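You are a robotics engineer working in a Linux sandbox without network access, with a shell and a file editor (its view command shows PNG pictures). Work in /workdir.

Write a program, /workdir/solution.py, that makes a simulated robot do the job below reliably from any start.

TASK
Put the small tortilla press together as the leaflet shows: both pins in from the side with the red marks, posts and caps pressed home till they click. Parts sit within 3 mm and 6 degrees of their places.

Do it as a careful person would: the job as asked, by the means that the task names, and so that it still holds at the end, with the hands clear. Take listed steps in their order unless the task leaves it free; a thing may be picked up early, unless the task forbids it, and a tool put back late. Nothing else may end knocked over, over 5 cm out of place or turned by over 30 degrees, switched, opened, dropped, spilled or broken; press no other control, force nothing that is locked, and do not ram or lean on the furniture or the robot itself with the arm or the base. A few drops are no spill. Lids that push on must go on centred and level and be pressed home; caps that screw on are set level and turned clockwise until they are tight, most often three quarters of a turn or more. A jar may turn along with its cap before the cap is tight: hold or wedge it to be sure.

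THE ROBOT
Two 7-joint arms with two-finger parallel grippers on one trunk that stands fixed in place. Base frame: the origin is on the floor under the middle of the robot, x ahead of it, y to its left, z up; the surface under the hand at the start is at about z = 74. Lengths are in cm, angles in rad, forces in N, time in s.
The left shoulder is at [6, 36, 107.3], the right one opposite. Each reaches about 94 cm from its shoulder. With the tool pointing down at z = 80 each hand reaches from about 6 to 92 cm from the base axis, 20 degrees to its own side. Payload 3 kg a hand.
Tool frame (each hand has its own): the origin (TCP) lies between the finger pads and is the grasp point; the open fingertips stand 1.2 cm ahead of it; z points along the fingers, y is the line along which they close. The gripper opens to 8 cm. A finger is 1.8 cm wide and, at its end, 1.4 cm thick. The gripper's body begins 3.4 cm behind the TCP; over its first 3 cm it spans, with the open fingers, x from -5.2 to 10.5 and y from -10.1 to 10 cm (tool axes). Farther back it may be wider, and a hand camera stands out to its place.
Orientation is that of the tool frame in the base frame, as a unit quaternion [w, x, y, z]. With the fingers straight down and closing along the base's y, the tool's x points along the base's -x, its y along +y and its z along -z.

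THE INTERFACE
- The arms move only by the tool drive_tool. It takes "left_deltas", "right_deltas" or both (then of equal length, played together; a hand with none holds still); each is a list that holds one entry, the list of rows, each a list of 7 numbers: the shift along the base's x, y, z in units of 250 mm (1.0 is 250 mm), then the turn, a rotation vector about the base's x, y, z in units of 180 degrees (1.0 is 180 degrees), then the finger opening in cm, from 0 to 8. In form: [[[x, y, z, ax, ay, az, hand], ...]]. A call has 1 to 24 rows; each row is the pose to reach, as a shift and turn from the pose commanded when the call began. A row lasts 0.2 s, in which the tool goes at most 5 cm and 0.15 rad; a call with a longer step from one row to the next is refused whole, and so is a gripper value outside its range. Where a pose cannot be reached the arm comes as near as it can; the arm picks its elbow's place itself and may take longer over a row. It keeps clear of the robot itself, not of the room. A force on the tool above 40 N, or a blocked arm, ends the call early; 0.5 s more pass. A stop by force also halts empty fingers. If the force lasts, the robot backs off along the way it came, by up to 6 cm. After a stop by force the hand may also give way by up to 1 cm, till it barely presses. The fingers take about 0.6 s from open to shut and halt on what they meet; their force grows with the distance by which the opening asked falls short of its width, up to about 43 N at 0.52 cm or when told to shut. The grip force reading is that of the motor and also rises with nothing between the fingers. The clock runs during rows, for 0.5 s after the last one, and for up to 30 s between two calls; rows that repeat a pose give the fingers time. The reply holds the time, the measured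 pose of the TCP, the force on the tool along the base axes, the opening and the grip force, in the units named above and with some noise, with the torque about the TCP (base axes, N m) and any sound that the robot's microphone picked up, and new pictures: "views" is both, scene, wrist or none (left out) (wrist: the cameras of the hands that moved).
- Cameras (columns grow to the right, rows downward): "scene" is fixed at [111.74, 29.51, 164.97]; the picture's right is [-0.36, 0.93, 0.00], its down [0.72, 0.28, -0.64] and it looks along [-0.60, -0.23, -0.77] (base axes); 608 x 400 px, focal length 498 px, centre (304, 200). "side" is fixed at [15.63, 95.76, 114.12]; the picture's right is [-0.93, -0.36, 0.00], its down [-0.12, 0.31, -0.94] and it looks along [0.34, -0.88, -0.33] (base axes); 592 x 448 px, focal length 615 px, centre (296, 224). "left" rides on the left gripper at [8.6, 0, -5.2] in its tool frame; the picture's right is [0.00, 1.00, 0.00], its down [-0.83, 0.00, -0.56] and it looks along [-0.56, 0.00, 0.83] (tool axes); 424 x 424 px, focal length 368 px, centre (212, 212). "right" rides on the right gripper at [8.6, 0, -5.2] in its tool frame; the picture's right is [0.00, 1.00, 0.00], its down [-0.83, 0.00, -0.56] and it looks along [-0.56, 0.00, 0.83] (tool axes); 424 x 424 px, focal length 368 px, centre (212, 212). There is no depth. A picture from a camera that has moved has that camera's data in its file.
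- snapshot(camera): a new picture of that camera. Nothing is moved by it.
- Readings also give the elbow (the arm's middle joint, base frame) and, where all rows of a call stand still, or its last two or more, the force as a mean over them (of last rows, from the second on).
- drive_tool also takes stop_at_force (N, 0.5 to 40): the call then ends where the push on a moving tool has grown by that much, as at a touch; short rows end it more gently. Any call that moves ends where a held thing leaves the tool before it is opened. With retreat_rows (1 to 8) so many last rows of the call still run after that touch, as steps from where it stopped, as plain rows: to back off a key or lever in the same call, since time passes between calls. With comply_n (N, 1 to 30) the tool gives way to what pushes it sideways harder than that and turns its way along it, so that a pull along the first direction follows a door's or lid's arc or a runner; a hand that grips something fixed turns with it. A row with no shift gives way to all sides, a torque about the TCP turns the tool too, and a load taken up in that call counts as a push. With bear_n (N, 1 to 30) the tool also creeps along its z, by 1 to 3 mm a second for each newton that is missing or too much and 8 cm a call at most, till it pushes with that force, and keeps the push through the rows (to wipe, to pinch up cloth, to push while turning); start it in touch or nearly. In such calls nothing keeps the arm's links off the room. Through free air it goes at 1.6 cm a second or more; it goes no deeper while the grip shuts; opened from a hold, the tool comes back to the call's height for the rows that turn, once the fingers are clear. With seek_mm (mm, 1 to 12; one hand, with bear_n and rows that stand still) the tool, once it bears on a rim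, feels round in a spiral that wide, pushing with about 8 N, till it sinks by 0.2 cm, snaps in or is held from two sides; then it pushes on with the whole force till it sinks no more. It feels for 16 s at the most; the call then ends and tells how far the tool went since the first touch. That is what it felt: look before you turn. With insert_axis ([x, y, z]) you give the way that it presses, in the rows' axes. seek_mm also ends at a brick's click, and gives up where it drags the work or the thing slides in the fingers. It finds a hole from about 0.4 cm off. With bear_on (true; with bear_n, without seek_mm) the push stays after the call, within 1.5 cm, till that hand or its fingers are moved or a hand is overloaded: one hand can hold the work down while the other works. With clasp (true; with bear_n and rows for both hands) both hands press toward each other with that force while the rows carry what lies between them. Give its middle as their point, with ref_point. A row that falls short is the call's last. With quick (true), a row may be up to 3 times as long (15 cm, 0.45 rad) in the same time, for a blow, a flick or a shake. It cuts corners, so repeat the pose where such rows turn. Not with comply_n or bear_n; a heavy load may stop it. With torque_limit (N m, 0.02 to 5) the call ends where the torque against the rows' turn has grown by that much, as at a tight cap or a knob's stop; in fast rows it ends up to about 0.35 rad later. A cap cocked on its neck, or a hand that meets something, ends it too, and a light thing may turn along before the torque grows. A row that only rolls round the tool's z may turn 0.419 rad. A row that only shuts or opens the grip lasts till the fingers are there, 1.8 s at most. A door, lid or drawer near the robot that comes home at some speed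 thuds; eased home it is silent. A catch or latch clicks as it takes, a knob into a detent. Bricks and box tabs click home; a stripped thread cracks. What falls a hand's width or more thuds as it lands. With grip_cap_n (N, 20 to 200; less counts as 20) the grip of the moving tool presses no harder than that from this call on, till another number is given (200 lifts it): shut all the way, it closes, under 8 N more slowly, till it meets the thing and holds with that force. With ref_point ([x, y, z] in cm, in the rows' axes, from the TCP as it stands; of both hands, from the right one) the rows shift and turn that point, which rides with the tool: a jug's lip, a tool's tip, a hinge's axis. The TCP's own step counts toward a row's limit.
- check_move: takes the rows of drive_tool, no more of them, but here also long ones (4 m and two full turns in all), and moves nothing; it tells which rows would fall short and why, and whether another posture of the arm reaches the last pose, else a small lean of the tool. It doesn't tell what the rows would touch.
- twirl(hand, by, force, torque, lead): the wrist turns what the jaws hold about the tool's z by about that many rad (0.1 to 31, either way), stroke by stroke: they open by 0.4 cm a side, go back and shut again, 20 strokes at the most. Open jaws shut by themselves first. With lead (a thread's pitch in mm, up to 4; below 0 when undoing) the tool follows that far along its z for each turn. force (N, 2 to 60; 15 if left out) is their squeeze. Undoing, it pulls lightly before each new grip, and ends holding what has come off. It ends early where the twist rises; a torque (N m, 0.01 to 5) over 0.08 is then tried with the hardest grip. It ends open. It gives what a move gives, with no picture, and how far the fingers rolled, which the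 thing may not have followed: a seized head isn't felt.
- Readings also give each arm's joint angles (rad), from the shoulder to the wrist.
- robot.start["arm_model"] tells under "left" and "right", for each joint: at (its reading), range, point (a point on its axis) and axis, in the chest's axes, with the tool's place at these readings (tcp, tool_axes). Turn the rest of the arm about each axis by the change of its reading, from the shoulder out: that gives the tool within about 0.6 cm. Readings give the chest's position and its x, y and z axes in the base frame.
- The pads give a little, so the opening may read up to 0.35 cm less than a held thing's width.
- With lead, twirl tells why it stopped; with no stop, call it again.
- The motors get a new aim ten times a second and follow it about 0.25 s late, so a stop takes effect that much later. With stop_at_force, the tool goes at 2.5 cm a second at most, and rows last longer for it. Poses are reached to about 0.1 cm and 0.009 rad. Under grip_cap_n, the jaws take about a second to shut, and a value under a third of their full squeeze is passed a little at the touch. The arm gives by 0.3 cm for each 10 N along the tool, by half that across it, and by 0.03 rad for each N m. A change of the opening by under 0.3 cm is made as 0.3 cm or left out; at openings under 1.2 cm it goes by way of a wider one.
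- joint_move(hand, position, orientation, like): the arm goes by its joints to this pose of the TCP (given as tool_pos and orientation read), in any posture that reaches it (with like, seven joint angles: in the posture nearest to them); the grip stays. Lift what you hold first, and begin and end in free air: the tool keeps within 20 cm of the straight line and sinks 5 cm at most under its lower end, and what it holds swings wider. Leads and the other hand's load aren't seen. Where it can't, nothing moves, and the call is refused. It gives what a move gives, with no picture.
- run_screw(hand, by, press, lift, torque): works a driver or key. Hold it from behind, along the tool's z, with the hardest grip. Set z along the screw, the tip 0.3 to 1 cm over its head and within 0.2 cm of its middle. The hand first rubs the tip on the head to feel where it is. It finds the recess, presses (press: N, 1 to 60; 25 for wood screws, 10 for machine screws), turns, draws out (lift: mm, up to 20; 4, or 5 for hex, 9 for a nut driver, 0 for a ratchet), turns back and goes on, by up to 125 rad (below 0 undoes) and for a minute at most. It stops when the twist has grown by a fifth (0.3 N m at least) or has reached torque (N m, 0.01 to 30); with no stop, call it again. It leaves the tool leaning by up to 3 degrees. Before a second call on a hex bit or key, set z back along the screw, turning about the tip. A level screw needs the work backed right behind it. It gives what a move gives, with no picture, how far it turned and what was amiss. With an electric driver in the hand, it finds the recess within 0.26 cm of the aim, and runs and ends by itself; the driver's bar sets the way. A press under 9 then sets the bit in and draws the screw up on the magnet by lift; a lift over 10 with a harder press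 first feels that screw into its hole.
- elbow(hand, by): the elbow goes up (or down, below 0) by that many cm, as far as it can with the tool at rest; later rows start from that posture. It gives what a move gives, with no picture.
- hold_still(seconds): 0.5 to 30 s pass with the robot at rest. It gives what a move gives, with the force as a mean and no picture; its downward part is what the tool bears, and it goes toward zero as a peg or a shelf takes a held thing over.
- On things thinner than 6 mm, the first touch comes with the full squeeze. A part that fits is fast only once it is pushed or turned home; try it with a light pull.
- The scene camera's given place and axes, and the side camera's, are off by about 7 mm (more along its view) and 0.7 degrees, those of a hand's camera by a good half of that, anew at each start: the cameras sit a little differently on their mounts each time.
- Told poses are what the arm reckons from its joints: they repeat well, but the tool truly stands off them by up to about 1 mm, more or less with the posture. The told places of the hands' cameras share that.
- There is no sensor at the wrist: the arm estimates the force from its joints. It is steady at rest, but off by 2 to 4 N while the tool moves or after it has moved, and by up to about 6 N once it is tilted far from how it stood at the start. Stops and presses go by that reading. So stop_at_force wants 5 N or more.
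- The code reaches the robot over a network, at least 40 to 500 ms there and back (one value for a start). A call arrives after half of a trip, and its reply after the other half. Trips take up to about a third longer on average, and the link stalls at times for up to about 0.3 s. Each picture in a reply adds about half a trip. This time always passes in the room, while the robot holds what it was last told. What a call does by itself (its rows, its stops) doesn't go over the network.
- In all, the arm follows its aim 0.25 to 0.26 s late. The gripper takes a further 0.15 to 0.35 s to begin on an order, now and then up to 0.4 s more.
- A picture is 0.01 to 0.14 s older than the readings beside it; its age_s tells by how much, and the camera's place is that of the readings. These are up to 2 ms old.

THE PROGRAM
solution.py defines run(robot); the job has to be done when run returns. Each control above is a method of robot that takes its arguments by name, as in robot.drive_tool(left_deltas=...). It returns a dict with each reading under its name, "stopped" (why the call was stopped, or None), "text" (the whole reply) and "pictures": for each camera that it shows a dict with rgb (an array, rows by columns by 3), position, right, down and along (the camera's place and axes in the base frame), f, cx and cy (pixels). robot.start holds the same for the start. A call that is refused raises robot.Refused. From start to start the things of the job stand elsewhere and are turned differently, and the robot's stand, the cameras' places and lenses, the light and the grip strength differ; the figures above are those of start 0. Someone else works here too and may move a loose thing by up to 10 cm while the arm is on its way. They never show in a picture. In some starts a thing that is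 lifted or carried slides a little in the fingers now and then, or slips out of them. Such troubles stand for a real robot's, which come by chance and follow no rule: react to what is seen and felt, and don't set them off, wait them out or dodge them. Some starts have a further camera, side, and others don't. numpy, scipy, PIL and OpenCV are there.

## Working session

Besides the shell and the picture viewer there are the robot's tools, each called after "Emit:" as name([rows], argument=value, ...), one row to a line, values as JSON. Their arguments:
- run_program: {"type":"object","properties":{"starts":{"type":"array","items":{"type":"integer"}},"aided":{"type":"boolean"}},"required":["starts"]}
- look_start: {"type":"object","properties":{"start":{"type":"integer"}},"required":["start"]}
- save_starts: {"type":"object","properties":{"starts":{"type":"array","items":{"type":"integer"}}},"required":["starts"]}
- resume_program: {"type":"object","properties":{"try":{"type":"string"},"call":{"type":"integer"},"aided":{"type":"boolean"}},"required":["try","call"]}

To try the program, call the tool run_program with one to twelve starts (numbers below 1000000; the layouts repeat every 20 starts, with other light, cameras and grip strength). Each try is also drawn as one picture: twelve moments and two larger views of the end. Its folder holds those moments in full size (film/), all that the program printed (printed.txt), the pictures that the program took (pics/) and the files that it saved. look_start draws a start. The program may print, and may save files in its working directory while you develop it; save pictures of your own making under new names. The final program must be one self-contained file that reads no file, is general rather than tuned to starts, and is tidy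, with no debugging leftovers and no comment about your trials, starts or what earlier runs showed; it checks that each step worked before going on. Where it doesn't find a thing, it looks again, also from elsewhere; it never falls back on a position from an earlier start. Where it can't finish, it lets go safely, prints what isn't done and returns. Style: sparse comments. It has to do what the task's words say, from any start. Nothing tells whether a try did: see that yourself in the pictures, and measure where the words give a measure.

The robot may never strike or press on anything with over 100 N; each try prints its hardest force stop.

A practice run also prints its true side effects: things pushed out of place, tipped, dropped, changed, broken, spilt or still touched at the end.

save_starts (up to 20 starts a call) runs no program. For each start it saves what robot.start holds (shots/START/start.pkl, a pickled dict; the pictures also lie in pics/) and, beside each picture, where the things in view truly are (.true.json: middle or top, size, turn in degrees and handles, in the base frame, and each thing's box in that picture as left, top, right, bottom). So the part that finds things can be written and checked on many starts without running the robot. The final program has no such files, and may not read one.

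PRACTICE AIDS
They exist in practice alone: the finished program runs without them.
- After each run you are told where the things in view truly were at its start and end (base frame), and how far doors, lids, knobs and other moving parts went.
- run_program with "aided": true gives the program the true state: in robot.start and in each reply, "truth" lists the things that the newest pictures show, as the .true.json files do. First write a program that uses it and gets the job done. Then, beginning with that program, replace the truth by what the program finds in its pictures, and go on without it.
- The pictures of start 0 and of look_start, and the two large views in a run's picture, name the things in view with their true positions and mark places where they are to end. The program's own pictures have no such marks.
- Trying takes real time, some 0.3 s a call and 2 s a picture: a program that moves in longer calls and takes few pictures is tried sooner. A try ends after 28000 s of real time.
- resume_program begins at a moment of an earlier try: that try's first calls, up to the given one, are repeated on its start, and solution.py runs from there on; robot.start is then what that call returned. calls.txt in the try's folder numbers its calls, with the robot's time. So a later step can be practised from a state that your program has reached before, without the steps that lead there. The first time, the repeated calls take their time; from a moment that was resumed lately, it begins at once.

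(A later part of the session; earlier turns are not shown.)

```bash
cd /workdir && cat src/f_plans.py src/d_parts.py
```

```text
# ---------------------------------------------------------------- choosing grips and places

APPROACH = 3.5
Pickup = collections.namedtuple('Pickup', 'cost hand roll grip width gape')


def leeway(hand, poses, obstacles, opening):
    """The least clearance of the empty hand at these poses; far below 0 where the arm can't take them."""
    if max(map(hand.strain, poses)) >= 1:
        return -9.0
    return min(clearance(hand_body(T, opening), obstacles) for T in poses)


def pusher(side, x, axis, lean=0):
    """The pose, in the base's frame, of shut fingers that touch a pin's end or a cap at x, from that side."""
    edge = shift(x, axis[0], axis[1] - (0.15 if lean else 0.4)) @ turn('z', 90 + 90 * side)
    return edge @ turn('y', -lean) @ DOWN @ shift(0.9, 0, -1.2)


def slides(start, end):
    """Ways over level ground from one pose to another, with the turn last, first or halfway."""
    least = wrap(heading(end[:3, 0]) - heading(start[:3, 0]))
    turns = [least, least - np.copysign(360, least)] if abs(least) > 120 else [least]
    spots = np.linspace(start[:3, 3], end[:3, 3], 7)
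    for k, by in itertools.product((6, 0, 3), turns):
        turned = [moved(turn('z', yaw) @ start, spots[k]) for yaw in np.linspace(0, by, int(abs(by) / 10) + 2)]
        yield [moved(start, spot) for spot in spots[:k]] + turned + [moved(end, spot) for spot in spots[k + 1:]]


class Planner(Bench):
    def __init__(self, robot):
        super().__init__(robot)
        # After failures, chance varies the choice of grip.
        self.chance, self.whim = np.random.default_rng(0), 0.0

    def deliveries(self, hand, part, grip, width):
        """Ways to bring a part held like this to its place: a cost, the goal, and the pose to come from."""
        options, obstacles = [], self.obstacles(hand, [part], other=False)
        for cost, goal, hover in part.goals(self.base.mounted) if hand.side in part.sides else ():
            poses = [self.base.pose @ T @ grip for T in (goal, hover)]
            room = leeway(hand, poses, obstacles, width)
            if room > 0:
                cost += max(map(hand.strain, poses)) ** 2 + 1.5 * max(0, 0.3 - room)
                options.append((cost + gap(self.base.pose @ goal, part.pose) / 50, goal, hover))
        return cheapest(options)

    def cluttered(self, T, width, gape):
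        """Whether a wooden rest is in the way of fingers that shut at this pose."""
        x, y, z = place(inv(T), self.clutter).T
        sweep = (abs(y) > width / 2 + 0.2) & (abs(y) < (width + gape) / 2 + 1.45)
        return (sweep & (abs(x) < 1) & (z < 1.25 + min(self.whim, 0.25))).sum() > 1

    def pickups(self, part, pose, hands, spare=False):
        """Ways to take a part that lies at this pose, about the cheapest first."""
        options, obstacles = [], self.obstacles(hands[0], [part], other=False)
        for hand, (cost, roll, grip, width) in itertools.product(hands, part.grips(spare)):
            T = pose @ roll @ grip
            if not self.held(hand) and tilt(T) < 62 and hand.strain(T) < 1 and abs((pose @ grip)[2, 1]) < 0.6:
                far = max(0, -hand.sign * (T[1, 3] - self.base.centre[1])) / 40
                cost += hand.strain(T) ** 2 + far + tilt(T) / 90 + self.whim * self.chance.random()
                options.append((cost, hand, roll, grip, width))
        for cost, hand, roll, grip, width in cheapest(options):
            way = [pose @ roll @ grip @ shift(z=-back) for back in (0, APPROACH / 2, APPROACH)]
            gapes = (gape for gape in part.gapes if part.by_touch(grip) or not self.cluttered(way[0], width, gape))
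            gape = next((gape for gape in gapes if leeway(hand, way, obstacles, width + gape) > 0.02), None)
            if gape:
                yield Pickup(cost + (part.gapes[0] - gape) / 3, hand, roll, grip, width, gape)

    def choose_pickup(self, part, hands, pose=None, spare=False):
        """The best way to take the part and then to bring it to its place or, with a spare grip, to lay it down."""
        best, hands = None, [hand for hand in hands if spare or hand.side in part.sides]
        for pickup in self.pickups(part, part.pose if pose is None else pose, hands, spare) if hands else ():
            if best and pickup.cost > best.cost:
                break
            onward = (part.releases(pickup.grip, pickup.width) if spare
                      else self.deliveries(pickup.hand, part, pickup.grip, pickup.width))
            if onward and not (best and best.cost <= pickup.cost + onward[0][0]):
                best = pickup._replace(cost=pickup.cost + onward[0][0])
        return best

    def free_spots(self, hand, part):
        """Free places on the board for the part in the hand: its pose as it is let go, and as it then lies."""
        grip, board = inv(part.local), self.floor
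        taken = np.concatenate([self.obstacles(hand, other=False)[1:], *self.cradles])
        handy = place(board, [0, sum(h.sign for h in self.hands if h.side in part.sides) * 14, 0])
        for _, release, rest in part.releases(grip, hand.opening)[:3]:
            spots, middle = [], place(rest, part.middle) * [1, 1, 0]
            for x, y, yaw in itertools.product(range(-12, 13, 4), range(-36, 37, 4), range(0, 360, 45)):
                spot = board @ shift(x, y) @ turn('z', yaw) @ shift(*-middle)
                corners = place(spot @ rest, np.reshape(part.shape.bounds, (-1, 3)))
                strain = hand.strain(spot @ release @ grip)
                if self.over_board(corners).all() and strain < 0.8:
                    far = norm(place(spot, middle) - handy) / 25
                    spots.append((strain ** 2 + far + (0.3 + self.whim) * self.chance.random(), spot))
            clear = (spot for _, spot in cheapest(spots) if clearance(part.body(spot @ rest), taken) > 3
                     and leeway(hand, [spot @ release @ grip], taken, hand.opening + 1) > 1)
            yield from ((spot @ release, spot @ rest) for spot in itertools.islice(clear, 60))

    def choose_spot(self, hand, part):
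        """A free place from which the part can be taken the right way, or any free place, or where it came from."""
        spots = list(self.free_spots(hand, part)) or [(part.taken_from, part.taken_from)]
        local = part.local
        part.lose()
        spot = next((s for s in spots if self.choose_pickup(part, self.hands, s[1])), spots[0])
        part.put(hand.pose @ local, hand)
        return spot

    def awkwardness(self, base):
        """Below 1 where both hands have the room and the reach to work at the pins, with the base at this pose."""
        poses = [(self.left, shift(-6.6, *HINGE) @ turn('x', -34) @ DOWN @ shift(z=-1), 1.7),
                 (self.left, pusher(-1, -5, PIVOT), 0.1), (self.right, pusher(1, 4.6, PIVOT, 20), 0.1)]
        for pin in self.pins:
            poses += [(self.right, shift(x) @ pin.seat @ DOWN @ shift(z=-0.5), 1.7) for x in (3, pin.length + 1)]
        obstacles = np.concatenate([t.body() for t in (self.leaflet, self.lever) if t.known and t.carrier is None])
        room = min(clearance(hand_body(base @ T, opening), obstacles) for _, T, opening in poses)
        strain = max(hand.strain(base @ T) for hand, T, _ in poses)
        return max(1.08 - room / 4, strain / 0.85, abs(wrap(heading(base[:3, 0]) + 90)) / 25)

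    def base_places(self, others):
        """Better places on the board for a base that stands awkwardly, its red side to the right hand."""
        now, board, places = self.base.pose, self.floor, []
        limit, square = self.awkwardness(now), heading(-board[:3, 1])
        yaws = (square, square - 10, square + 10, heading(now[:3, 0])) if limit > 1 else ()
        for x, y, yaw in itertools.product(np.arange(-7, 7.1, 1.0), np.arange(-12, 12.1, 2.0), yaws):
            T = shift(*place(board, [x, y, 0])[:2], now[2, 3]) @ turn('z', yaw)
            bad = self.awkwardness(T)
            if bad < limit - 0.1 and clearance(self.base.body(T), others) > 1:
                cost = gap(T, now) / 10 + abs(wrap(yaw - square)) / 50 + bad ** 2 + 10 * max(0, bad - 0.88)
                places.append((cost, T))
        return [T for _, T in cheapest(places)[:25]]

    def choose_drag(self, hands):
        """A grip on the base and a way to slide and turn it to a better place, if there is one."""
        now, gape = self.base.pose, 1.1
        others = self.obstacles(self.left, [self.base, *self.base.mounted], other=False)[1:]
        on_top = self.obstacles(self.left, [self.base, *self.posts], other=False)
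        for T, hand in itertools.product(self.base_places(others), hands):
            for way in slides(now, T):
                if min(clearance(self.base.body(B), others) for B in way[1:]) < 0.4:
                    continue
                pickups = [Pickup(cost + max(hand.strain(B @ grip) for B in way), hand, roll, grip, width, gape)
                           for cost, roll, grip, width in self.base.grips()]
                for pickup in cheapest(pickups):
                    if (leeway(hand, [B @ pickup.grip for B in way], others, pickup.width + gape) > 0.02
                            and leeway(hand, [now @ pickup.grip], on_top, pickup.width + gape) > 0.02):
                        return pickup, way
        return None


# ---------------------------------------------------------------- parts

ACROSS = turn('z', 90)


class Thing:
    """Something on the table. Its pose counts from its carrier: a hand, the base, or nothing."""
    # The attitudes in which it is expected, may lie after a fall, or may lean on something.
    rests, fallen, leans = [shift()], [], []
    # Poses that look the same but for the holes, and those holes.
    twins, bores = [], []
    # How far its pose is in doubt on the table and in the fingers, and the score of a sure sighting.
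    slack, wobble, sure = spread(2, 2, 0.08, 0.05, 0.05, 10), spread(0.4, 0.12, 0.4, 0.4, 4, 0.4), 0.5
    # Its middle, the point that has to fit, the distance to look from, and how far it can slide down in the fingers.
    middle, key, distance, sag = (0, 0, 0), (0, 0, 0), 24, 0.6
    # A site is where the tool may hold it: a frame, the width there, how far the TCP stays back, a cost.
    sites, rolls, sides = [], [shift()], ('left', 'right')
    pitches, gapes = (0, 15, -15, 30, -30), (1.8, 1.1, 0.6)
    # Spare sites only serve to lay it down anew, in one of its lays or at a tip from which it topples into that.
    spare_sites, spare_rolls, lays, tips = [], [shift()], [shift()], (0,)

    def __init__(self, name, shape):
        self.name, self.shape = name, shape
        self.carrier, self.local, self.lost, self.doubted = None, None, True, []
        self.taken_from, self.brought, self.misses, self.searches = None, 0, 0, 0

    @property
    def known(self):
        return not self.lost and getattr(self.carrier, 'known', True)

    @property
    def pose(self):
        return self.local if self.carrier is None else self.carrier.pose @ self.local

    @property
    def centre(self):
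        return place(self.pose, self.middle)

    @property
    def figure(self):
        return self.shape

    @property
    def radius(self):
        return norm(np.ptp(np.reshape(self.shape.bounds, (-1, 3)), axis=0)) / 2

    @property
    def rounds(self):
        """Its attitudes for a search: on the board, leaning, and on the table or the press."""
        lying = [self.grounded(T) for T in self.rests[:1] + self.fallen]
        return [self.rests + lying[1:], [self.grounded(T) for T in self.leans],
                [shift(z=z) @ T for z in (-BOARD_HEIGHT, 2.8, 4.75) for T in lying]]

    def body(self, pose=None):
        return solid(self.shape.bounds, self.pose if pose is None else pose)

    def rides_on(self, thing):
        return isinstance(thing, Base) and self.carrier is thing

    def put(self, pose, carrier=None):
        self.carrier, self.local, self.lost = carrier, pose if carrier is None else inv(carrier.pose) @ pose, False

    def lose(self):
        self.carrier, self.local, self.lost = None, self.pose, True

    def tidy(self, pose):
        """Of the poses that are the same for this thing, the one to work with."""
        return pose

    def grounded(self, attitude):
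        return shift(z=-lowest(self.body(attitude))) @ attitude

    def goals(self, mounted):
        """Where the hand may let go, in the base's frame: a cost, the pose, and the pose to come from."""
        return []

    def by_touch(self, grip):
        """Whether the fingers find their height for this grip by touch."""
        return False

    def grips(self, spare=False):
        """Ways to take it: a cost, its roll into line with the pads, the tool's pose on it, the width."""
        ways = [*itertools.product(self.sites, self.rolls),
                *itertools.product(self.spare_sites * spare, self.spare_rolls)]
        for ((site, width, back, cost), roll), flip, pitch in itertools.product(ways, (0, 180), self.pitches):
            grip = site @ turn('z', flip) @ turn('y', pitch) @ DOWN @ shift(z=-back)
            yield cost + abs(pitch) / 60 + norm(rotvec(roll)) * 1.5, roll, grip, width

    def releases(self, grip, width):
        """Ways to lay it on level ground from this grip: a cost, its pose as it is let go, and as it then lies."""
        options = []
        for lay, tip in itertools.product(self.lays, self.tips):
            release = self.grounded(turn('y', tip) @ lay)
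            drop = max(0, 0.1 - lowest(hand_body(release @ grip, width + 1)))
            if tilt(release @ grip) < 55 and drop < 3:
                cost = drop + tilt(release @ grip) / 90 + abs(tip) / 60
                options.append((cost, shift(z=drop) @ release, self.grounded(lay)))
        return cheapest(options)


class Leaflet(Thing):
    rests = [shift(z=0.1 - BOARD_HEIGHT) @ turn('y', LEAFLET_TILT)]


class Base(Thing):
    middle = key = (0, -0.8, 2.7)
    sites = [(shift(x, 9, 3.2) @ ACROSS, 2.0, 0, 0) for x in (-4, 4)]
    sites += [(shift(x, SOCKET_Y, 7), 2.92, 0, 1) for x in (-SOCKET_X, SOCKET_X)]
    pitches, sure, rounds = (0,), 0.45, None

    def __init__(self, parts):
        super().__init__('base', BASE)
        self.parts = parts

    @property
    def mounted(self):
        return [part for part in self.parts if part.carrier is self]

    @property
    def figure(self):
        return Assembly([(BASE, shift()), *((part.shape, part.local) for part in self.mounted)])

    @property
    def firm(self):
        """Its figure without the edges of the parts that have play."""
        members = self.figure.members
        return Assembly(*([m for m in members if (m[0] in (LID, LEVER)) == play] for play in (False, True)))


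class Post(Thing):
    middle, distance, sag, sure = (0, 0, 5), 20, 2.4, 0.6
    slack = spread(2, 2, 0.1, 0.5, 0.5, 10)
    fallen = [turn('y', 90), turn('x', 90)]
    leans = [turn(axis, degrees) for axis in 'xy' for degrees in (25, 50, 72, 108)]
    twins, bores = [shift(z=POST_HEIGHT) @ turn('x', 180)], [(x, 0, POST_HOLE) for x in (-0.85, 0.85)]
    sites = [(shift(z=6.7), 2.92, 0, 0), (shift(z=6.7), 2.92, 0.8, 0.4),
             (shift(z=7.3) @ ACROSS, 1.7, 0, 0.5), (shift(z=7.3) @ ACROSS, 1.7, 0.5, 0.7)]
    spare_sites = [(shift(z=z) @ spin @ turn('y', pitch), width, 0.6, 0)
                   for z, pitch in ((4, 90), (4, -90), (1.2, 180)) for spin, width in ((shift(), 2.92), (ACROSS, 1.7))]
    pitches = (0, 15, -15, 30, -30, 45, -45, 52, -52, 60, -60)
    lays = [shift()] + [turn(axis, degrees) for axis in 'xy' for degrees in (90, -90)]

    def goals(self, mounted):
        for x, flip in itertools.product((-SOCKET_X, SOCKET_X), (0, 180)):
            goal = shift(x, SOCKET_Y, SOCKET_FLOOR) @ turn('z', flip)
            if all(gap(goal, part.local) > 1 for part in mounted):
                yield 0, goal, shift(z=SOCKET_TOP - SOCKET_FLOOR + 2.4) @ goal


class Lid(Thing):
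    middle, key, sag, seat, rise = (0, 1.5, 2), (0, 9.1, 1), 1.2, shift(0, -0.1, 2.8), 2.9
    slack = spread(2, 2, 0.15, 0.5, 0.5, 10)
    leans = [turn(axis, degrees) for axis in 'xy' for degrees in (7, -7, 15, -15, 25, -25)]
    sites = [(shift(0, 0.57 + y, 3.3) @ ACROSS, 3.0, 0, abs(y) / 4) for y in (0, -2, 2)]

    def goals(self, mounted):
        yield 0, self.seat, shift(z=self.rise) @ self.seat


class Lever(Thing):
    middle, distance, sag, seat, rise = (0, 11.8, 0), 28, 1.2, shift(0, *PIVOT), 3.4
    rests = [shift(z=1.4) @ turn('y', roll) for roll in (0, -20, 20)]
    leans = [turn('x', degrees) for degrees in (7, -7, 14, -14, 22, -22)]
    twins, bores = [turn('y', 90)], [(-1.1, 0, 0), (1.1, 0, 0)]
    slack = spread(2, 2, 0.4, 4, 4, 10)
    sites = [(shift(0, 11.3 + y, 0) @ ACROSS, 2.2, back, abs(y) / 5 + back - 0.45)
             for y in (0, -3, 3, -6, 6) for back in (0.45, 0.8, 1.15)]
    spare_sites = [(shift(0, y, 0) @ turn('y', roll) @ ACROSS, 2.06, 0.9, (y - 19.3) / 5)
                   for y in (19.3, 22.5) for roll in (0, 75, -75, 105, -105)]
    rolls = [turn('y', roll) for roll in (0, -10, 10, -20, 20, -30, 30)]
    lays, tips = [shift(), turn('y', 180)], (0, 33, -33)

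    def tidy(self, pose):
        return pose if pose[2, 2] > 0 else pose @ turn('y', 180)

    def goals(self, mounted):
        yield 0, self.seat, shift(z=self.rise) @ self.seat


class Round(Thing):
    rolls = spare_rolls = [turn('x', roll) for roll in (0, -15, 15, -30, 30)]
    lays, distance = [turn('x', roll) for roll in range(0, 360, 30)], 18

    def __init__(self, name, shape, axis, face):
        super().__init__(name, shape)
        self.axis, self.face = axis, face

    def tidy(self, pose):
        return pose @ turn('x', -np.degrees(np.arctan2(pose[2, 1], pose[2, 2])))


class Pin(Round):
    rests, fallen = [shift(z=0.95)], [turn('y', 3.5)]
    leans = [turn('y', degrees) for degrees in (12, -6, 22, -15, -28)]
    slack, sure, sides = spread(2, 2, 0.12, 1.5, 1.5, 10), 0.4, ('right',)
    sites = [(shift(-0.55), 1.72, 0.5, 0), (shift(0), 1.72, 0.5, 0.4), (shift(-0.55), 1.72, 0.9, 0.6)]
    spare_sites = [(shift(x), 0.68, back, back + x / 5) for x in (2, 3.3, 4.6, 6) for back in (0.7, 0.95)]

    def __init__(self, name, shape, axis, face, through):
        super().__init__(name, shape, axis, face)
        self.length, self.through = shape.rods[1][2], through
        self.middle, self.key = (self.length / 2 - 1, 0, 0), (self.length, 0, 0)
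        self.seat = shift(face + 0.8, *axis) @ turn('z', 180)

    def goals(self, mounted):
        for short, roll in itertools.product((0.15, 1, 2, 2.7, 3.4, 4.2), (0, -15, 15)):
            seat = self.seat @ turn('x', roll)
            yield short / 10 + abs(roll) / 30, seat @ shift(-short), seat @ shift(-self.length - 0.4)


class Cap(Round):
    key, distance, sure = (0.73, 0, 0), 16, 0.5
    rests, fallen = [shift(z=1.05)], [turn('y', 90)]
    twins, bores = [shift(-0.1) @ turn('z', 180)], [key]
    slack, wobble = spread(2, 2, 0.2, 1.5, 1.5, 15), spread(0.4, 0.12, 0.4, 0.4, 1.5, 0.4)
    sites = [(shift(x), 1.7, 1.03, abs(x + 0.3)) for x in (-0.3, 0.1, -0.7)]
    spare_sites = [(turn('x', spin) @ turn('y', side * pitch), 1.7, back, back - 0.7) for spin in (0, 60, 120)
                   for pitch in (50, 72, 90, 108) for side in (1, -1) for back in (0.7, 1.5)]
    spare_sites += [(shift(y=y) @ ACROSS, 1.6, back, abs(y) + back - 0.5)
                    for y in (0, -0.5, 0.5) for back in (0.5, 1.5)]
    pitches, gapes, tips, sides = (0,), (0.8,), (0, 28, -28), ('left',)

    def __init__(self, name, shape, pin):
        super().__init__(name, shape, pin.axis, pin.face)
        self.pin, self.seat = pin, shift(pin.face + 0.8 - pin.length + 0.25, *pin.axis)

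    def by_touch(self, grip):
        return abs(grip[0, 0]) > 0.99

    def goals(self, mounted):
        for roll in (0, -15, 15, -30, -34, -38):
            seat = self.seat @ turn('x', roll)
            yield abs(roll) / 60, seat @ shift(-0.15), shift(-2.3, 0, 1) @ seat
```

```bash
cd /workdir && cat src/g_job.py
```

```text
# ---------------------------------------------------------------- the job

X = np.array([1.0, 0.0, 0.0])
# Where to feel for an opening: a point, and three rings round it.
RINGS = [(0, 0)] + [(r * np.cos(a), r * np.sin(a)) for r, start in ((1, 90), (1.73, 0), (2.1, 90))
                    for a in np.radians(start + np.array([0, 180, 120, 300, 60, 240]))]
PLAY, SNUG = spread(0.5, 0.5, 0.15, 1, 1, 3), spread(0.1, 0.1, 0.05, 0.3, 0.3, 0.3)
MOST_FAILURES = 9


class Job(Planner):
    def steer(self, hand, T, point=(0, 0, 0)):
        """A short move that brings this point of the tool exactly to its place; turns come in coarse steps."""
        if angle(hand.pose, T) > 0.6:
            hand.move(T, step=0.5, stop_at_force=14)
        hand.feel(place(T, point) - place(hand.pose, point), 0.4, 14)
        self.check_hold(hand)

    def steer_part(self, hand, part, goal):
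        self.steer(hand, self.base.pose @ goal @ inv(part.local), place(part.local, part.key))

    def offset(self, part, goal):
        """How far the part's key point is from its goal, in the base's axes."""
        return place(inv(self.base.pose) @ part.pose, part.key) - place(goal, part.key)

    def take(self, part, views, pickup):
        """Shuts the hand on the part; tells whether the part was still there."""
        _, hand, roll, grip, width, gape = pickup
        note('take', part, None, hand.side, pickup.cost, tilt(part.pose @ roll @ grip), width, gape)  #D
        if hand.wound:
            self.park(hand)
        hand.grip(width + gape)
        self.go(hand, part.pose @ roll @ grip @ shift(z=-APPROACH))
        if not self.refit(part, views + [self.look(hand)]):
            return False
        T = part.pose @ roll @ grip
        self.steer(hand, T @ shift(z=1.0 - APPROACH))
        if part.by_touch(grip):
            self.feel_for_cap(hand, part, T)
            T = part.pose @ roll @ grip
            hand.slide(T[:3, 2] * (T[2, 3] - hand.pose[2, 3]) / T[2, 2])
        elif hand.feel(T[:3, 3] - hand.pose[:3, 3], 0.25) and gap(hand.pose, T) > 0.35:
            raise Trouble(f'the fingers met something on their way to the {part.name}')
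        hand.grip(0)
        note('gripped', part, None, hand.opening, width)  #D
        if not -0.4 < hand.opening - width < 0.3:
            raise Trouble(f'the fingers missed the {part.name}')
        if self.base not in (part, part.carrier):
            if part.taken_from is None:
                self.cradles.append(part.body())
            part.taken_from = part.pose
            slip = inv(hand.pose) @ T
            settled = shift(slip[0, 3], 0, slip[2, 3]) @ turn('y', np.degrees(rotvec(slip)[1]))
            part.put(hand.pose @ settled @ inv(grip), hand)
        return True

    def feel_for_cap(self, hand, cap, T):
        """The fingertips find the walls of the cap's cradle, or else the board: that gives the cap's height."""
        touched = hand.feel(T[:3, 3] - hand.pose[:3, 3] + 1.4 * T[:3, 2], 0.1, 5)
        height = lowest(solid(finger_boxes(hand.opening), hand.pose))
        below = cap.pose[2, 3] - height
        note('cap touch', cap, None, touched, height - self.level, below)  #D
        if not touched or below < -0.25:
            raise Trouble(f'the fingers did not get beside the {cap.name}')
        cap.put(moved(cap.pose, [*cap.pose[:2, 3], height + (0.2 if below < 0.55 else 0.88)]))

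    def let_go(self, hand, carrier=None, gape=1.0):
        part = self.held(hand)
        if part:
            part.put(part.pose, carrier)
        hand.grip(min(8.0, hand.opening + gape))
        hand.slide(-APPROACH * hand.pose[:3, 2])

    def set_down(self, hand):
        part = self.held(hand)
        with contextlib.suppress(Trouble):
            self.park(hand.other)
        release, rest = self.choose_spot(hand, part)
        note('set down', part, rest, release, tilt(release @ inv(part.local)))  #D
        self.go(hand, shift(z=3) @ release @ inv(part.local))
        hand.feel(-3 * UP, 0.2)
        self.let_go(hand)
        part.put(part.tidy(rest))

    def fetch(self, part):
        """Gets the part into a hand, if need be by laying it down anew; returns the hand and its best delivery."""
        pickup = None
        for _ in range(7):
            if part.carrier in self.hands:
                deliveries = self.deliveries(part.carrier, part, inv(part.local), part.carrier.opening)
                if deliveries:
                    return part.carrier, deliveries[0]
                self.set_down(part.carrier)
                pickup = None
            if not part.known:
                self.search(part)
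            pickup = self.choose_pickup(part, self.hands) or pickup
            hand = pickup.hand if pickup else self.nearest_hand(part.centre)
            views = self.examine(hand, part)
            if views:
                choices = itertools.product((False, True), (hand, hand.other))
                pickup = next(filter(None, (self.choose_pickup(part, [h], spare=s) for s, h in choices)), None)
                if not pickup:
                    self.make_room(part)
                elif pickup.hand is hand and self.take(part, views, pickup):
                    self.lift(hand)
        raise Trouble(f'the {part.name} could not be picked up')

    def lift(self, hand):
        hand.slide(3 * UP, 0.75)
        self.check_hold(hand)

    def make_room(self, part):
        """Lays a loose part that is in the fingers' way elsewhere."""
        for other in self.neighbours(part):
            pickup = self.choose_pickup(other, self.hands, spare=True)
            views = pickup and self.examine(pickup.hand, other)
            if pickup:
                pickup = views and self.choose_pickup(other, [pickup.hand], spare=True)
                if pickup and self.take(other, views, pickup):
                    self.lift(pickup.hand)
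                    self.set_down(pickup.hand)
                return
        raise Trouble(f'there is no way to take the {part.name}')

    def measure_held(self, hand, part, own, views):
        """Fits the part in the hand against the base, in the hand's own view and in those of the other hand."""
        base, steady = self.base.pose, spread(0.02, 0.02, 0.01, 0.01, 0.01, 0.05)
        frames = [fit(self.base.firm, base, [own], steady, FINE, self.base)[0]] + [base] * len(views)
        tool, found = inv(base) @ hand.pose, []
        slips = itertools.product((0, -0.6, 0.6), (*np.arange(0, part.sag + 0.1, 0.6), -0.6), (0, -8, 8))
        for (x, sag, pitch), reaches in itertools.product(slips, (FINE, WIDE[1:])):
            first = shift(z=-sag) @ tool @ shift(x) @ turn('y', pitch) @ part.local
            pose, score = fit(part.shape, first, [own, *views], part.wobble, reaches, part, frames, tool)
            change = gap(pose, tool @ part.local) + angle(pose, tool @ part.local) / 8
            found.append((0.05 * min(change, 1.2) - score, score, pose))
        _, score, pose = cheapest(found)[0]
        note('held', part, base @ pose, score, len(found), inv(tool) @ pose @ inv(part.local))  #D
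        if score < 0.25:
            raise Trouble(f'the {part.name} is not seen in the hand')
        part.put(base @ pose, hand)

    def bring(self, part):
        """Holds the part before its place and measures how it stands there; returns the hand and the goal."""
        hand, (_, first, hover) = self.fetch(part)
        self.park(hand.other)
        self.go(hand, self.base.pose @ hover @ inv(part.local))
        own = self.look(hand)
        views = self.study(hand.other, [part, self.base], place(part.pose, part.key), 19)
        self.park(hand.other)
        self.check_hold(hand)
        self.see_base(views)
        if isinstance(part, Pin):
            self.check_laid(part.through, views)
        self.measure_held(hand, part, own, views)
        part.brought = len(self.log)
        for _, goal, _ in self.deliveries(hand, part, inv(part.local), hand.opening):
            if gap(goal, first) < 3.5 and angle(goal, first) < 60:
                note('goal', part, None, goal)  #D
                return hand, goal
        raise Trouble(f'the {part.name} cannot be brought to its place as it is held')

    def enter(self, hand, part, before, way, depth, probes):
        """Feels for an opening from beside the pose before it, till the part goes in this deep."""
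        axes = self.base.pose[:3, :3]
        for probe in probes:
            self.steer_part(hand, part, shift(*probe) @ before)
            hand.feel((depth + 0.3) * axes @ way, 0.1, 5, 2 if isinstance(part, Pin) else 1)
            reached = self.offset(part, before) @ way
            note('probe', part, None, *probe, reached, *hand.read('ft_force'))  #D
            if reached > depth:
                part.put(shift(*-axes @ probe) @ part.pose, hand)
                return
            if reached < -0.4:
                break
            hand.slide(-reached * axes @ way)
        hand.slide(-1.5 * axes @ way)
        raise Trouble(f'the {part.name} does not find its way in')

    def clicked(self, part):
        lines = [line for reply in self.log[part.brought:] for line in reply['text'].splitlines()]
        return any(line.startswith('heard') and ('snap' in line or 'click' in line) for line in lines)

    def press(self, part, pushes, step):
        """Each hand pushes its way in small steps till the part clicks, and eases off; tells whether it clicked."""
        force = 0
        for _ in range(int(3.2 / step)):
            if self.clicked(part) or force > 32:
                break
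            rows = {}
            for hand, way in pushes:
                poses = hand.line(step * way, 0.07)
                rows.update(hand.rows(poses + poses[-1:] * 2, hand.pose))
            self.log.append(self.robot.drive_tool(**rows))
            force = max(-hand.read('ft_force') @ way for hand, way in pushes)
            if self.log[-1]['stopped']:
                break
        note('press', part, None, self.clicked(part), force, _)  #D
        for hand, way in pushes:
            hand.slide(-0.02 * max(force, 0) * way)
        return self.clicked(part)

    def seat_post(self, post):
        hand, goal = self.bring(post)
        before = shift(z=SOCKET_TOP - SOCKET_FLOOR + 0.3) @ goal
        self.enter(hand, post, before, -UP, 0.9, [(0.1 * x, 0.1 * y, 0) for x, y in RINGS])
        hand.feel(-(self.offset(post, goal)[2] + 0.1) * UP, force=8)
        note('post down', post, None, *self.offset(post, goal))  #D
        down = self.offset(post, goal)[2] < 0.6 or self.clicked(post)
        if not (down and self.press(post, [(hand, -UP)], 0.2)):
            hand.feel(3 * UP, 0.3, 10)
            raise Trouble(f'the {post.name} did not click home')
        self.let_go(hand, self.base, 0.8)
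        post.put(self.base.pose @ goal, self.base)

    def place_base(self):
        """Slides and turns the base where it stands awkwardly and a better place can be had."""
        for _ in range(3):
            drag = self.choose_drag(sorted(self.hands, key=lambda h: h.strain(shift(*self.base.centre) @ DOWN)))
            if not drag:
                return
            hand = drag[0].hand
            self.empty_hands()
            views = self.examine(hand, self.base)
            drag = views and self.choose_drag([hand])
            if drag and self.take(self.base, views, drag[0]):
                grip, way = inv(self.base.pose) @ hand.pose, drag[1]
                hand.move(*(B @ grip for B in way[1:]), step=1.0)
                now = hand.pose @ inv(grip)
                self.base.put(shift(*now[:2, 3], way[0][2, 3]) @ turn('z', heading(now[:3, 0])))
                self.let_go(hand)
                self.examine(hand, self.base)

    def lay(self, part):
        hand, goal = self.bring(part)
        # A part that lands on a rim may tip in the fingers unfelt, so each such miss shifts the first probe.
        first = (0, 0.12, -0.12)[part.misses % 3]
        probes = [(first + x, 0, 0) for x in (0, 0.12, -0.12, 0.24, -0.24, 0.36, -0.36)]
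        self.enter(hand, part, shift(z=part.rise - 0.3) @ goal, -UP, 1.0, probes)
        hand.feel(-(self.offset(part, goal)[2] + 0.5) * UP)
        note('laid', part, None, *self.offset(part, goal))  #D
        if self.offset(part, goal)[2] > 0.5:
            part.misses += 1
            hand.slide(3 * UP, 0.5)
            raise Trouble(f'the {part.name} did not go down into its place')
        self.let_go(hand, self.base)
        part.put(self.base.pose @ part.seat, self.base)
        views = self.study(hand, [part, self.base], place(part.pose, part.key), 22)
        self.see_base(views)
        self.check_laid(part, views)

    def check_laid(self, part, views):
        """The lid or the lever has to lie with its hole in line; else it counts as loose again."""
        if not self.refit(part, views, PLAY):
            part.lose()
            raise Trouble(f'the {part.name} is not on the press')
        off = self.offset(part, part.seat)
        note('checked', part, None, *off, angle(part.local, part.seat))  #D
        if abs(off[1]) > 0.2 or abs(off[2]) > 0.3 or angle(part.local, part.seat) > 3:
            part.put(part.pose)
            raise Trouble(f'the hole of the {part.name} is out of line')

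    def on_axis(self, hand, part, reach):
        """Whether a loose pin or cap is seen to sit on its axis already, at most this far out."""
        def near():
            off = self.offset(part, part.seat)
            return part.carrier is None and abs(off[0]) < reach and norm(off[1:]) < 0.8

        if not part.known:
            self.search(part)
        if not near():
            return False
        self.park(hand.other)
        views = self.study(hand, [part, self.base], part.pose[:3, 3], 20)
        self.see_base(views)
        places = [self.base.pose @ part.seat @ shift(-out) for out in np.arange(0, reach, 0.3)]
        score, pose = best(self.judge(part, T, views, FINE, SNUG) for T in places)
        note('on axis', part, pose, score)  #D
        if score > 0.5 * part.sure:
            part.put(pose)
        else:
            self.search(part)
        return near()

    def insert_pin(self, pin):
        if not self.on_axis(self.right, pin, pin.length - 2):
            self.thread(pin)
        if not self.push_home(pin):
            self.leave_pin(pin, 0)
        self.right.slide(1.5 * self.base.pose[:3, 0])

    def leave_pin(self, pin, out):
        pin.put(self.base.pose @ pin.seat @ shift(-out))
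        self.right.slide(2 * self.base.pose[:3, 0])
        raise Trouble(f'the {pin.name} is not felt to be home')

    def thread(self, pin):
        hand, goal = self.bring(pin)
        inward, before = -self.base.pose[:3, 0], moved(goal, place(pin.seat, [0.45 - pin.length, 0, 0]))
        self.enter(hand, pin, before, -X, 0.95, [(0, 0.17 * y, 0.17 * z) for y, z in RINGS])
        for _ in range(3):
            if self.offset(pin, goal)[0] > 0.25 and not hand.empty:
                hand.feel(self.offset(pin, goal)[0] * inward, 0.15, 7)
        note('pin in', pin, None, *self.offset(pin, goal))  #D
        if self.offset(pin, goal)[0] > 0.5 and not hand.empty:
            hand.slide((self.offset(pin, before)[0] - 1) * inward, 0.4)
            raise Trouble(f'the {pin.name} is blocked')
        self.let_go(hand)

    def push_home(self, pin, beside=()):
        """Shut fingers push the pin's head up to the wood and stay there, leaning clear of these poses of the
        other hand. Tells whether they met the head just where it belongs."""
        hand, base = self.right, self.base.pose
        out = shift(*(max(0, self.offset(pin, pin.seat)[0]) + 2) * base[:3, 0])
        for lean in (0, 12, 22, 30, 38):
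            home = base @ pusher(1, pin.face + 1.6, pin.axis, lean)
            clear = all(clearance(hand_body(home, 0.1), solid(PADDED_HAND, T)) > 0.3 for T in beside)
            both = (self.reach_together([T, shift(*-0.6 * base[:3, 0]) @ home]) for T in beside or [self.left.pose])
            if clear and self.travel(hand, out @ home, 0.0) and all(both):
                break
        else:
            raise Trouble(f'the right hand has no clear way to the head of the {pin.name}')
        for _ in range(3):
            touched = hand.feel(home[:3, 3] - hand.pose[:3, 3] - 0.65 * base[:3, 0], 0.1, 5)
            short = (hand.pose - home)[:3, 3] @ base[:3, 0]
            if short < 0.3:
                break
        note('home', pin, None, touched, short, lean)  #D
        if short > 0.4:
            self.leave_pin(pin, short)
        pin.put(base @ pin.seat, self.base)
        return touched and short > -0.4

    def put_cap(self, cap):
        """The cap is set on the pin's tip; then the two hands press cap and head toward each other."""
        if self.on_axis(self.left, cap, 1.3):
            self.park(self.left)
            self.push_home(cap.pin, [self.base.pose @ pusher(-1, cap.seat[0, 3] - 0.6, cap.axis)])
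        else:
            self.slip_on(cap)
        base, out = self.base.pose, self.offset(cap, cap.seat)[0]
        inward = base[:3, 0]
        self.go(self.left, base @ pusher(-1, cap.seat[0, 3] + out - 1.6, cap.axis), 0.0)
        self.left.feel(1.6 * inward, 0.1, 5)
        clicked = self.press(cap, [(self.left, inward), (self.right, -inward)], 0.12)
        cap.put(base @ cap.seat, self.base if clicked else None)
        self.left.slide(-1.5 * inward)
        self.right.slide(0.5 * inward)
        self.right.feel(-1.3 * inward, 0.1, 5)
        note('head', cap, None, (inv(base) @ self.right.pose)[:3, 3])  #D
        self.right.slide(1.5 * inward)
        if not clicked:
            raise Trouble(f'the {cap.name} did not click home')

    def slip_on(self, cap):
        hand, goal = self.bring(cap)
        base = self.base.pose
        inward, before = base[:3, 0], moved(goal, place(cap.seat, [-1.4, 0, 0]))
        self.push_home(cap.pin, [base @ goal @ inv(cap.local), base @ pusher(-1, cap.seat[0, 3] - 0.6, cap.axis)])
        backing = self.right.pose
        for y, z in 0.15 * np.array(RINGS):
            self.steer_part(hand, cap, shift(0, y, z) @ before)
            hand.feel(1.45 * inward, 0.07, 5, 2)
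            on = self.offset(cap, before)[0] - (self.right.pose - backing)[:3, 3] @ inward - 0.4
            note('cap on', cap, None, y, z, on)  #D
            if on > 0.5:
                self.let_go(hand, None, 0.6)
                return
            hand.slide(-(self.offset(cap, before)[0] + 0.1) * inward)
            if gap(self.right.pose, backing) > 0.2:
                self.steer(self.right, backing)
        self.right.slide(1.5 * inward)
        raise Trouble(f'the {cap.name} does not go onto its pin')

    def straighten(self, part):
        """Pinned, the lid and the lever still have play: one that lies to a side is moved to the middle."""
        hand = self.nearest_hand(part.centre)
        self.park(hand.other)
        for _ in range(3):
            views = self.study(hand, [part, self.base], part.centre, 26)
            self.see_base(views)
            if not self.refit(part, views, PLAY):
                continue
            aside, pickup = place(part.local, part.middle)[0], next(self.pickups(part, part.pose, [hand]), None)
            note('aside', part, None, aside)  #D
            if abs(aside) < 0.15:
                return
            straight = shift(0, *part.local[1:3, 3]) @ turn('z', -heading(part.local[:3, 0])) @ moved(part.local, 0)
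            change = self.base.pose @ straight @ inv(part.pose)
            if pickup and self.take(part, views, pickup):
                self.steer(hand, change @ hand.pose)
                self.let_go(hand)
                part.put(self.base.pose @ part.seat, self.base)
        raise Trouble(f'the {part.name} is not seen to lie straight')

    def mount(self, part):
        if not self.surveyed:
            self.survey()
        if not self.base.known:
            self.search(self.base)
        if part not in (*self.posts, self.lever):
            self.place_base()
        {Post: self.seat_post, Pin: self.insert_pin, Cap: self.put_cap}.get(type(part), self.lay)(part)

    def empty_hands(self, keep=None):
        for hand in self.hands:
            if self.held(hand) not in (None, keep):
                self.set_down(hand)

    def back_off(self):
        """Empty hands go to their rests; a load stays low over the table."""
        for hand in self.hands:
            if not self.held(hand):
                if hand.asked == 0 and not hand.empty:
                    hand.grip(min(8.0, hand.opening + 1))
                if not self.travel(hand, raised(hand.pose, self.level + 14)):
                    hand.feel(3 * UP, 0.4, 10)
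        for hand in sorted(self.hands, key=lambda h: gap(h.pose, h.rest)):
            if not self.held(hand):
                self.park(hand)

    def attempt(self, *actions):
        """Runs the actions till one goes wrong; tells whether none did."""
        try:
            for action in actions:
                action()
        except (Trouble, self.robot.Refused) as trouble:
            print(f'Trouble: {trouble}.')
            return False
        return True

    @property
    def missing(self):
        return [part for part in self.parts if part.carrier is not self.base]

    def assemble(self):
        """Mounts the parts in the leaflet's order; returns what is left undone."""
        failures = collections.Counter()
        while self.missing and max(failures.values(), default=0) < MOST_FAILURES:
            part = self.missing[0]
            self.whim, regrip = 0.3 * failures[part], failures[part] % 3 == 2
            if not self.attempt(lambda: self.empty_hands(None if regrip else part), lambda: self.mount(part)):
                failures[part] += 1
                self.attempt(self.back_off)
        undone = [f'mounting the {part.name}' for part in self.missing]
        for part in () if undone else (self.lid, self.lever):
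            if not self.attempt(lambda: self.straighten(part)):
                undone.append(f'straightening the {part.name}')
                self.attempt(self.back_off)
        return undone

    def clear_away(self):
        """Lays down what the hands hold and takes them to their rests; tells whether that worked."""
        steps = (self.back_off, self.empty_hands, self.back_off)
        return any(all([self.attempt(step) for step in steps]) for _ in range(3))


def run(robot):
    job = Job(robot)
    DEBUG(job)  #D
    undone = job.assemble()
    if not job.clear_away():
        undone.append('taking the hands clear')
    print(f'Not done: {", ".join(undone)}.' if undone else 'The press is together.')
```

```bash
cd /workdir && cat src/a_shapes.py | sed -n 1,296p
```

```text
"""Puts the tortilla press together with two arms and their hand cameras. Lengths are in cm."""
import collections
import contextlib
import itertools

import cv2
import numpy as np
from scipy.spatial.transform import Rotation

inv = np.linalg.inv
norm = np.linalg.norm


# ---------------------------------------------------------------- frames

def shift(x=0.0, y=0.0, z=0.0):
    T = np.eye(4)
    T[:3, 3] = x, y, z
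    return T


def twist(v):
    T = shift(*v[:3])
    T[:3, :3] = Rotation.from_rotvec(v[3:]).as_matrix()
    return T


def turn(axis, degrees):
    return twist(np.eye(6)[3 + 'xyz'.index(axis)] * np.radians(degrees))


def place(T, points):
    return np.asarray(points, float) @ T[:3, :3].T + T[:3, 3]


def moved(T, position):
    T = T.copy()
    T[:3, 3] = position
    return T


def rotvec(T):
    return Rotation.from_matrix(T[:3, :3]).as_rotvec()


def angle(A, B):
    return np.degrees(norm(rotvec(inv(A) @ B)))


def raised(T, height):
    return moved(T, [T[0, 3], T[1, 3], max(T[2, 3], height)])


def gap(A, B):
    return norm(A[:3, 3] - B[:3, 3])


def cheapest(options):
    return sorted(options, key=lambda option: option[0])


def best(options):
    return max(options, key=lambda option: option[0])


def heading(v):
    return np.degrees(np.arctan2(v[1], v[0]))


def wrap(degrees):
    return (degrees + 180) % 360 - 180


# ---------------------------------------------------------------- shapes
# An edge sample is a row: the point, the edge's direction, and a step out of the solid.

def line(a, b, out=(0, 0, 0.02), step=0.3):
    a, b = np.array(a, float), np.array(b, float)
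    n = max(2, round(norm(b - a) / step) - 1)
    points = a + (b - a) * np.arange(1, n + 1)[:, None] / (n + 1)
    return np.hstack([points, np.tile((b - a) / norm(b - a), (n, 1)), np.tile(out, (n, 1))])


def ring(centre, axis, radius, side=1, count=20):
    n, u, v = np.roll(np.eye(3), -axis, axis=0)
    a = np.arange(count)[:, None] * 2 * np.pi / count
    points = np.array(centre) + radius * (np.cos(a) * u + np.sin(a) * v)
    return np.hstack([points, np.cos(a) * v - np.sin(a) * u, np.tile(0.02 * side * n, (count, 1))])


def oblong(x0, x1, y0, y1, z, step=0.3):
    corners = [(x0, y0, z), (x1, y0, z), (x1, y1, z), (x0, y1, z)]
    return np.vstack([line(corners[k - 1], corners[k], step=step) for k in range(4)])


def box_edges(box, bevel, step):
    edges = []
    for along, i, j in ((0, 1, 2), (1, 2, 0), (2, 0, 1)):
        for si, sj in itertools.product((0, 1), repeat=2):
            out, a = np.zeros(3), np.zeros(3)
            out[[i, j]] = 2 * si - 1, 2 * sj - 1
            a[[i, j]] = box[si][i], box[sj][j]
            a -= bevel * out
            b = a.copy()
            a[along], b[along] = box[0][along], box[1][along]
            edges.append(line(a, b, out * (bevel + 0.01), step))
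    return np.vstack(edges)


def ray_hits(points, eye, boxes):
    """Which of the points a box hides from the eye."""
    rays = eye - points
    rays[np.abs(rays) < 1e-9] = 1e-9
    hit = np.zeros(len(points), bool)
    for low, high in boxes:
        a, b = (low - points) / rays, (high - points) / rays
        enter, leave = np.minimum(a, b).max(1), np.maximum(a, b).min(1)
        hit |= (leave > np.maximum(enter, 0)) & (enter < 1)
    return hit


def solid(boxes, pose):
    """Boxes as rows of a centre and three half edges."""
    boxes = np.asarray(boxes, float)
    halves = (boxes[:, 1] - boxes[:, 0])[:, :, None] / 2 * pose[:3, :3].T
    return np.concatenate([place(pose, boxes.mean(1))[:, None], halves], 1)


def clearance(A, B):
    """How far two solids stand apart at least; below 0 where they overlap."""
    a, b = np.repeat(A, len(B), 0), np.tile(B, (len(A), 1, 1))
    edges = np.concatenate([a[:, 1:], b[:, 1:]], 1)
    axes = np.concatenate([edges, np.cross(a[:, 1:, None], b[:, None, 1:]).reshape(-1, 9, 3)], 1)
    size = norm(axes, axis=2)
    apart = abs(axes @ (a[:, 0] - b[:, 0])[..., None])[..., 0] - abs(axes @ edges.transpose(0, 2, 1)).sum(2)
    return np.where(size > 1e-6, apart / (size + 1e-12), -99).max(1).min()


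def lowest(A):
    return (A[:, 0, 2] - abs(A[:, 1:, 2]).sum(1)).min()


class Shape:
    """Boxes (low, high), rods (axis, from, to, radius, bevels), drawn lines, boxes without edges,
    and groups of spots with their colour, on the thing and on the ground beside it."""

    def __init__(self, boxes=(), rods=(), marks=(), bulk=(), spots=(), beside=(), bevel=0.03, step=0.3):
        self.rods, self.spots, self.beside, self.step = rods, spots, beside, step
        self.fixed = np.vstack([np.zeros((0, 9)), *marks, *(box_edges(b, bevel, step) for b in boxes)])
        boxes = [np.array(b, float) for b in (*boxes, *bulk)]
        self.cores = boxes + [self.rod_box(rod, 0.68, 0.1) for rod in rods]
        self.bounds = boxes + [self.rod_box(rod, 1.0, 0.0) for rod in rods]

    @staticmethod
    def rod_box(rod, scale, inset):
        axis, start, end, radius, _ = rod
        box = np.array([[-radius * scale] * 3, [radius * scale] * 3])
        box[:, axis] = start + inset, end - inset
        return box

    def edges(self, eye):
        """The edge samples that an eye at this point of the shape's frame sees."""
        found = [self.fixed]
        for axis, start, end, radius, bevels in self.rods:
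            n, count = np.eye(3)[axis], max(8, int(7 * radius / self.step))
            across = eye - n * eye[axis]
            u = across / (norm(across) + 1e-9)
            c = min(1.0, radius / (norm(across) + 1e-9))
            for side, at, bevel in zip((-1, 1), (start, end), bevels):
                r = c * u + side * np.sqrt(1 - c * c) * np.cross(n, u)
                a, b = n * (start + bevels[0]) + radius * r, n * (end - bevels[1]) + radius * r
                found.append(line(a, b, 0.02 * r, self.step))
                rim = ring(n * (at - side * bevel), axis, radius, side, count)
                facing, ahead = (rim[:, :3] - n * rim[0, axis]) @ u > c * radius, side * (eye[axis] - at) > 0
                found.append(rim[facing | (ahead and not bevel)])
                if bevel and ahead:
                    found.append(ring(n * at, axis, radius - bevel, side, count))
        found = np.vstack(found)
        return found[~ray_hits(found[:, :3] + found[:, 6:], eye, self.cores)]


class Assembly:
    """Shapes that are joined, each at its pose; screens are further ones that only hide them."""
    beside = ()

    def __init__(self, members, screens=()):
        self.members, self.screens = members, screens
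        spots = [(name, place(T, points), T) for shape, T in members for name, points in shape.spots]
        spots = [(name, points[self.shows(points, [0, 0, 1000], T)]) for name, points, T in spots]
        self.spots = [(name, np.vstack([p for n, p in spots if n == name])) for name in ('light', 'dark')]

    def shows(self, points, eye, own):
        hidden = np.zeros(len(points), bool)
        for shape, T in (*self.members, *self.screens):
            if T is not own:
                hidden |= ray_hits(place(inv(T), points), place(inv(T), eye), shape.cores)
        return ~hidden

    def edges(self, eye):
        found = []
        for shape, T in self.members:
            samples = (shape.edges(place(inv(T), eye)).reshape(-1, 3, 3) @ T[:3, :3].T).reshape(-1, 9)
            samples[:, :3] += T[:3, 3]
            found.append(samples[self.shows(samples[:, :3] + samples[:, 6:], eye, T)])
        return np.vstack(found)


def grid(xs, ys, z):
    return np.array([(x, y, z) for x in xs for y in ys], float)


def holes(faces, y, z):
    return [ring((x, y, z), 0, 0.39, side) for x, side in faces]


def pin_shape(tip):
    along = np.linspace(-0.5, tip - 0.5, 10)
    shaft = [('shiny', grid(xs, [0], 0.1)) for xs in np.split(np.linspace(1.5, tip - 0.4, 15), 3)]
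    return Shape(rods=[(0, -0.82, 0.8, 0.89, (0.14, 0.1)), (0, 0.8, tip, 0.34, (0, 0.19))],
                 spots=[('grey', grid(along, [0], 0)), *shaft, ('dull', grid(np.linspace(1, 3, 5) + tip, [0], 0.1))],
                 beside=[('grey', grid(along, [y], -0.5)) for y in (-1.7, 1.7)], step=0.15)


HINGE = (9.0, 3.8)
SOCKET_X, SOCKET_Y, SOCKET_TOP, SOCKET_FLOOR = 2.12, -9.8, 2.7, 1.1
POST_HEIGHT, POST_HOLE = 8.05, 6.3
PIVOT = (SOCKET_Y, SOCKET_FLOOR + POST_HOLE)
BOARD_HALF, BOARD_HEIGHT, LEAFLET_TILT = np.array([16.5, 42]), 1.2, 29

# Every part's x axis runs along its pin. The base has its red marks at +x and its ears at +y.
BASE = Shape(
    boxes=[((-8, -7.5, 0), (8, 7.5, 2.7)), ((-4, -12, 0), (4, -7.5, 2.7)),
           ((-5, 7.45, 0), (-3, 10.4, 5)), ((3, 7.45, 0), (5, 10.4, 5))],
    marks=[ring((0, -0.2, 2.78), 2, 6.6, count=130), *holes([(-5, -1), (-3, 1), (3, -1), (5, 1)], *HINGE),
           *(oblong(x - 0.9, x + 0.9, SOCKET_Y - 1.5, SOCKET_Y + 1.5, SOCKET_TOP, 0.2) for x in (-SOCKET_X, SOCKET_X))],
    spots=[('light', grid([-4, 0, 4], [-4, 0, 4], 2.8)),
           ('dark', np.vstack([grid([-6.8, 6.8], [-6.4, 6.2], 2.7), grid([0], [-11, -9], 2.7),
                               grid([-4], [8, 9.5], 5)]))])
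POST = Shape(
    boxes=[((-0.85, -1.46, 0), (0.85, 1.46, POST_HEIGHT))], marks=holes([(-0.85, -1), (0.85, 1)], 0, POST_HOLE),
    spots=[('dark', np.vstack([grid([-0.4, 0.4], [-0.9, 0.9], z) for z in (1, 4, 7.6)]))], bevel=0.01, step=0.2)
LID = Shape(
    boxes=[((-8, -7.1, 0), (8, 7.1, 1.95)), ((-2.9, 7.1, 0), (2.9, 10.17, 1.95)),
           ((-1.5, -3.43, 1.95), (1.5, 4.57, 3.48))],
    marks=[*holes([(-2.9, -1), (2.9, 1)], 9.1, 1.0), oblong(-1.51, 1.51, -3.44, 4.58, 1.95)],
    spots=[('light', np.vstack([grid([-6.5, -4, 4, 6.5], [-5.5, 0, 5.5], 2), grid([-2, 0, 2], [8, 9.5], 2)])),
           ('dark', grid([-0.8, 0.8], [-2.5, 0.5, 3.5], 3.5))])
LEVER = Shape(
    boxes=[((-1.1, -1.2, -1.1), (1.1, 17.8, 1.1))], rods=[(1, 17.8, 24.75, 1.03, (0, 0.3))],
    marks=holes([(-1.1, -1), (1.1, 1)], 0, 0), spots=[('light', grid([-0.4, 0.4], np.linspace(-0.5, 24, 12), 0.95))],
    beside=[('grey', grid([x], np.linspace(-0.5, 24, 10), 0)) for x in (-2.7, 2.7)])
LONG_PIN, SHORT_PIN = pin_shape(12.1), pin_shape(8.1)
CAP = Shape(rods=[(0, -0.84, 0.73, 0.9, (0.15, 0))], marks=[ring((0.73, 0, 0), 0, 0.31)], step=0.12,
            spots=[('black', grid([-0.5, 0, 0.5], [-0.5, 0, 0.5], 0))],
            beside=[('bare', ring((0, 0, -0.5), 2, 2.4, count=12)[:, :3])])
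BOARD = Shape(
    marks=[*(line((x, -42, 0), (x, 42, 0), step=2) for x in (-16.5, 16.5)),
           *(line((-16.5, y, 0), (16.5, y, 0), step=0.8) for y in (-42, 42))],
    spots=[('grey', grid(np.linspace(-15, 15, 8), [y], 0)) for y in (-40.5, 40.5)],
    beside=[('wood', grid(np.linspace(-15, 15, 8), [y], 0)) for y in (-43.5, 43.5)])
LEAFLET = Shape(
    marks=[line((0, -21, 0), (0, 21, 0), (-0.1, 0, 0), 0.6),
           *(line((0, y, 0), (0, y, 20), (-0.1, 0, 0), 0.6) for y in (-21, 21))],
    bulk=[((0, -21, 0), (6, 21, 31))], spots=[('grey', grid([0], np.linspace(-20, 20, 15), 0.8))],
    beside=[('wood', grid([-0.8], np.linspace(-20, 20, 15), -0.4)), ('wood', grid([0], [-25, -23, 23, 25], 0.8))])


def finger_shape(opening):
    """The crisp edges of the two pads, as a hand's own camera sees them."""
    marks = []
    for side in (-1, 1):
        y = side * (opening / 2 + np.array([0.2, 0.3, 0.8, 0.944, 1.4]))
        marks += [line((0.88, y[3], -0.59), (0.88, y[3], 0.98), step=0.08),
                  line((0.88, y[0], 0.98), (0.88, y[4], 0.98), step=0.08),
                  line((0.68, y[2], -0.59), (-0.79, y[2], -0.59), step=0.12),
                  line((-0.79, y[1], -0.59), (-0.79, y[2], -0.59), step=0.1)]
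    return Shape(marks=marks)


def finger_boxes(opening):
    half = opening / 2
    boxes = [((-0.9, half, -0.6), (0.9, half + 1.33, 1.2)), ((-1.0, half + 0.8, -1.5), (1.0, half + 2.1, -0.6)),
             ((-1.1, half + 1.2, -3.4), (1.1, half + 2.7, -1.5))]
    mirrored = [((low[0], -high[1], low[2]), (high[0], -low[1], high[2])) for low, high in boxes]
    return [np.array(b) for b in boxes + mirrored]


HAND_BOXES = [np.array(b, float) for b in (
    ((-2.4, -10.2, -10), (2.4, 10.2, -3.4)), ((-5.3, -1.8, -8.8), (-2.4, 1.8, -4.6)),
    ((6.4, -1.8, -8.2), (10.6, 1.8, -3.8)), ((2.4, -0.8, -10), (6.4, 0.8, -6)),
    ((-6, -8, -17), (6, 8, -10)), ((-5.5, -5.5, -30), (5.5, 5.5, -17)))]
PADDED_HAND = [box + [[-0.5], [0.5]] for box in HAND_BOXES]


def hand_body(pose, opening):
    return solid(PADDED_HAND + finger_boxes(opening), pose)
```

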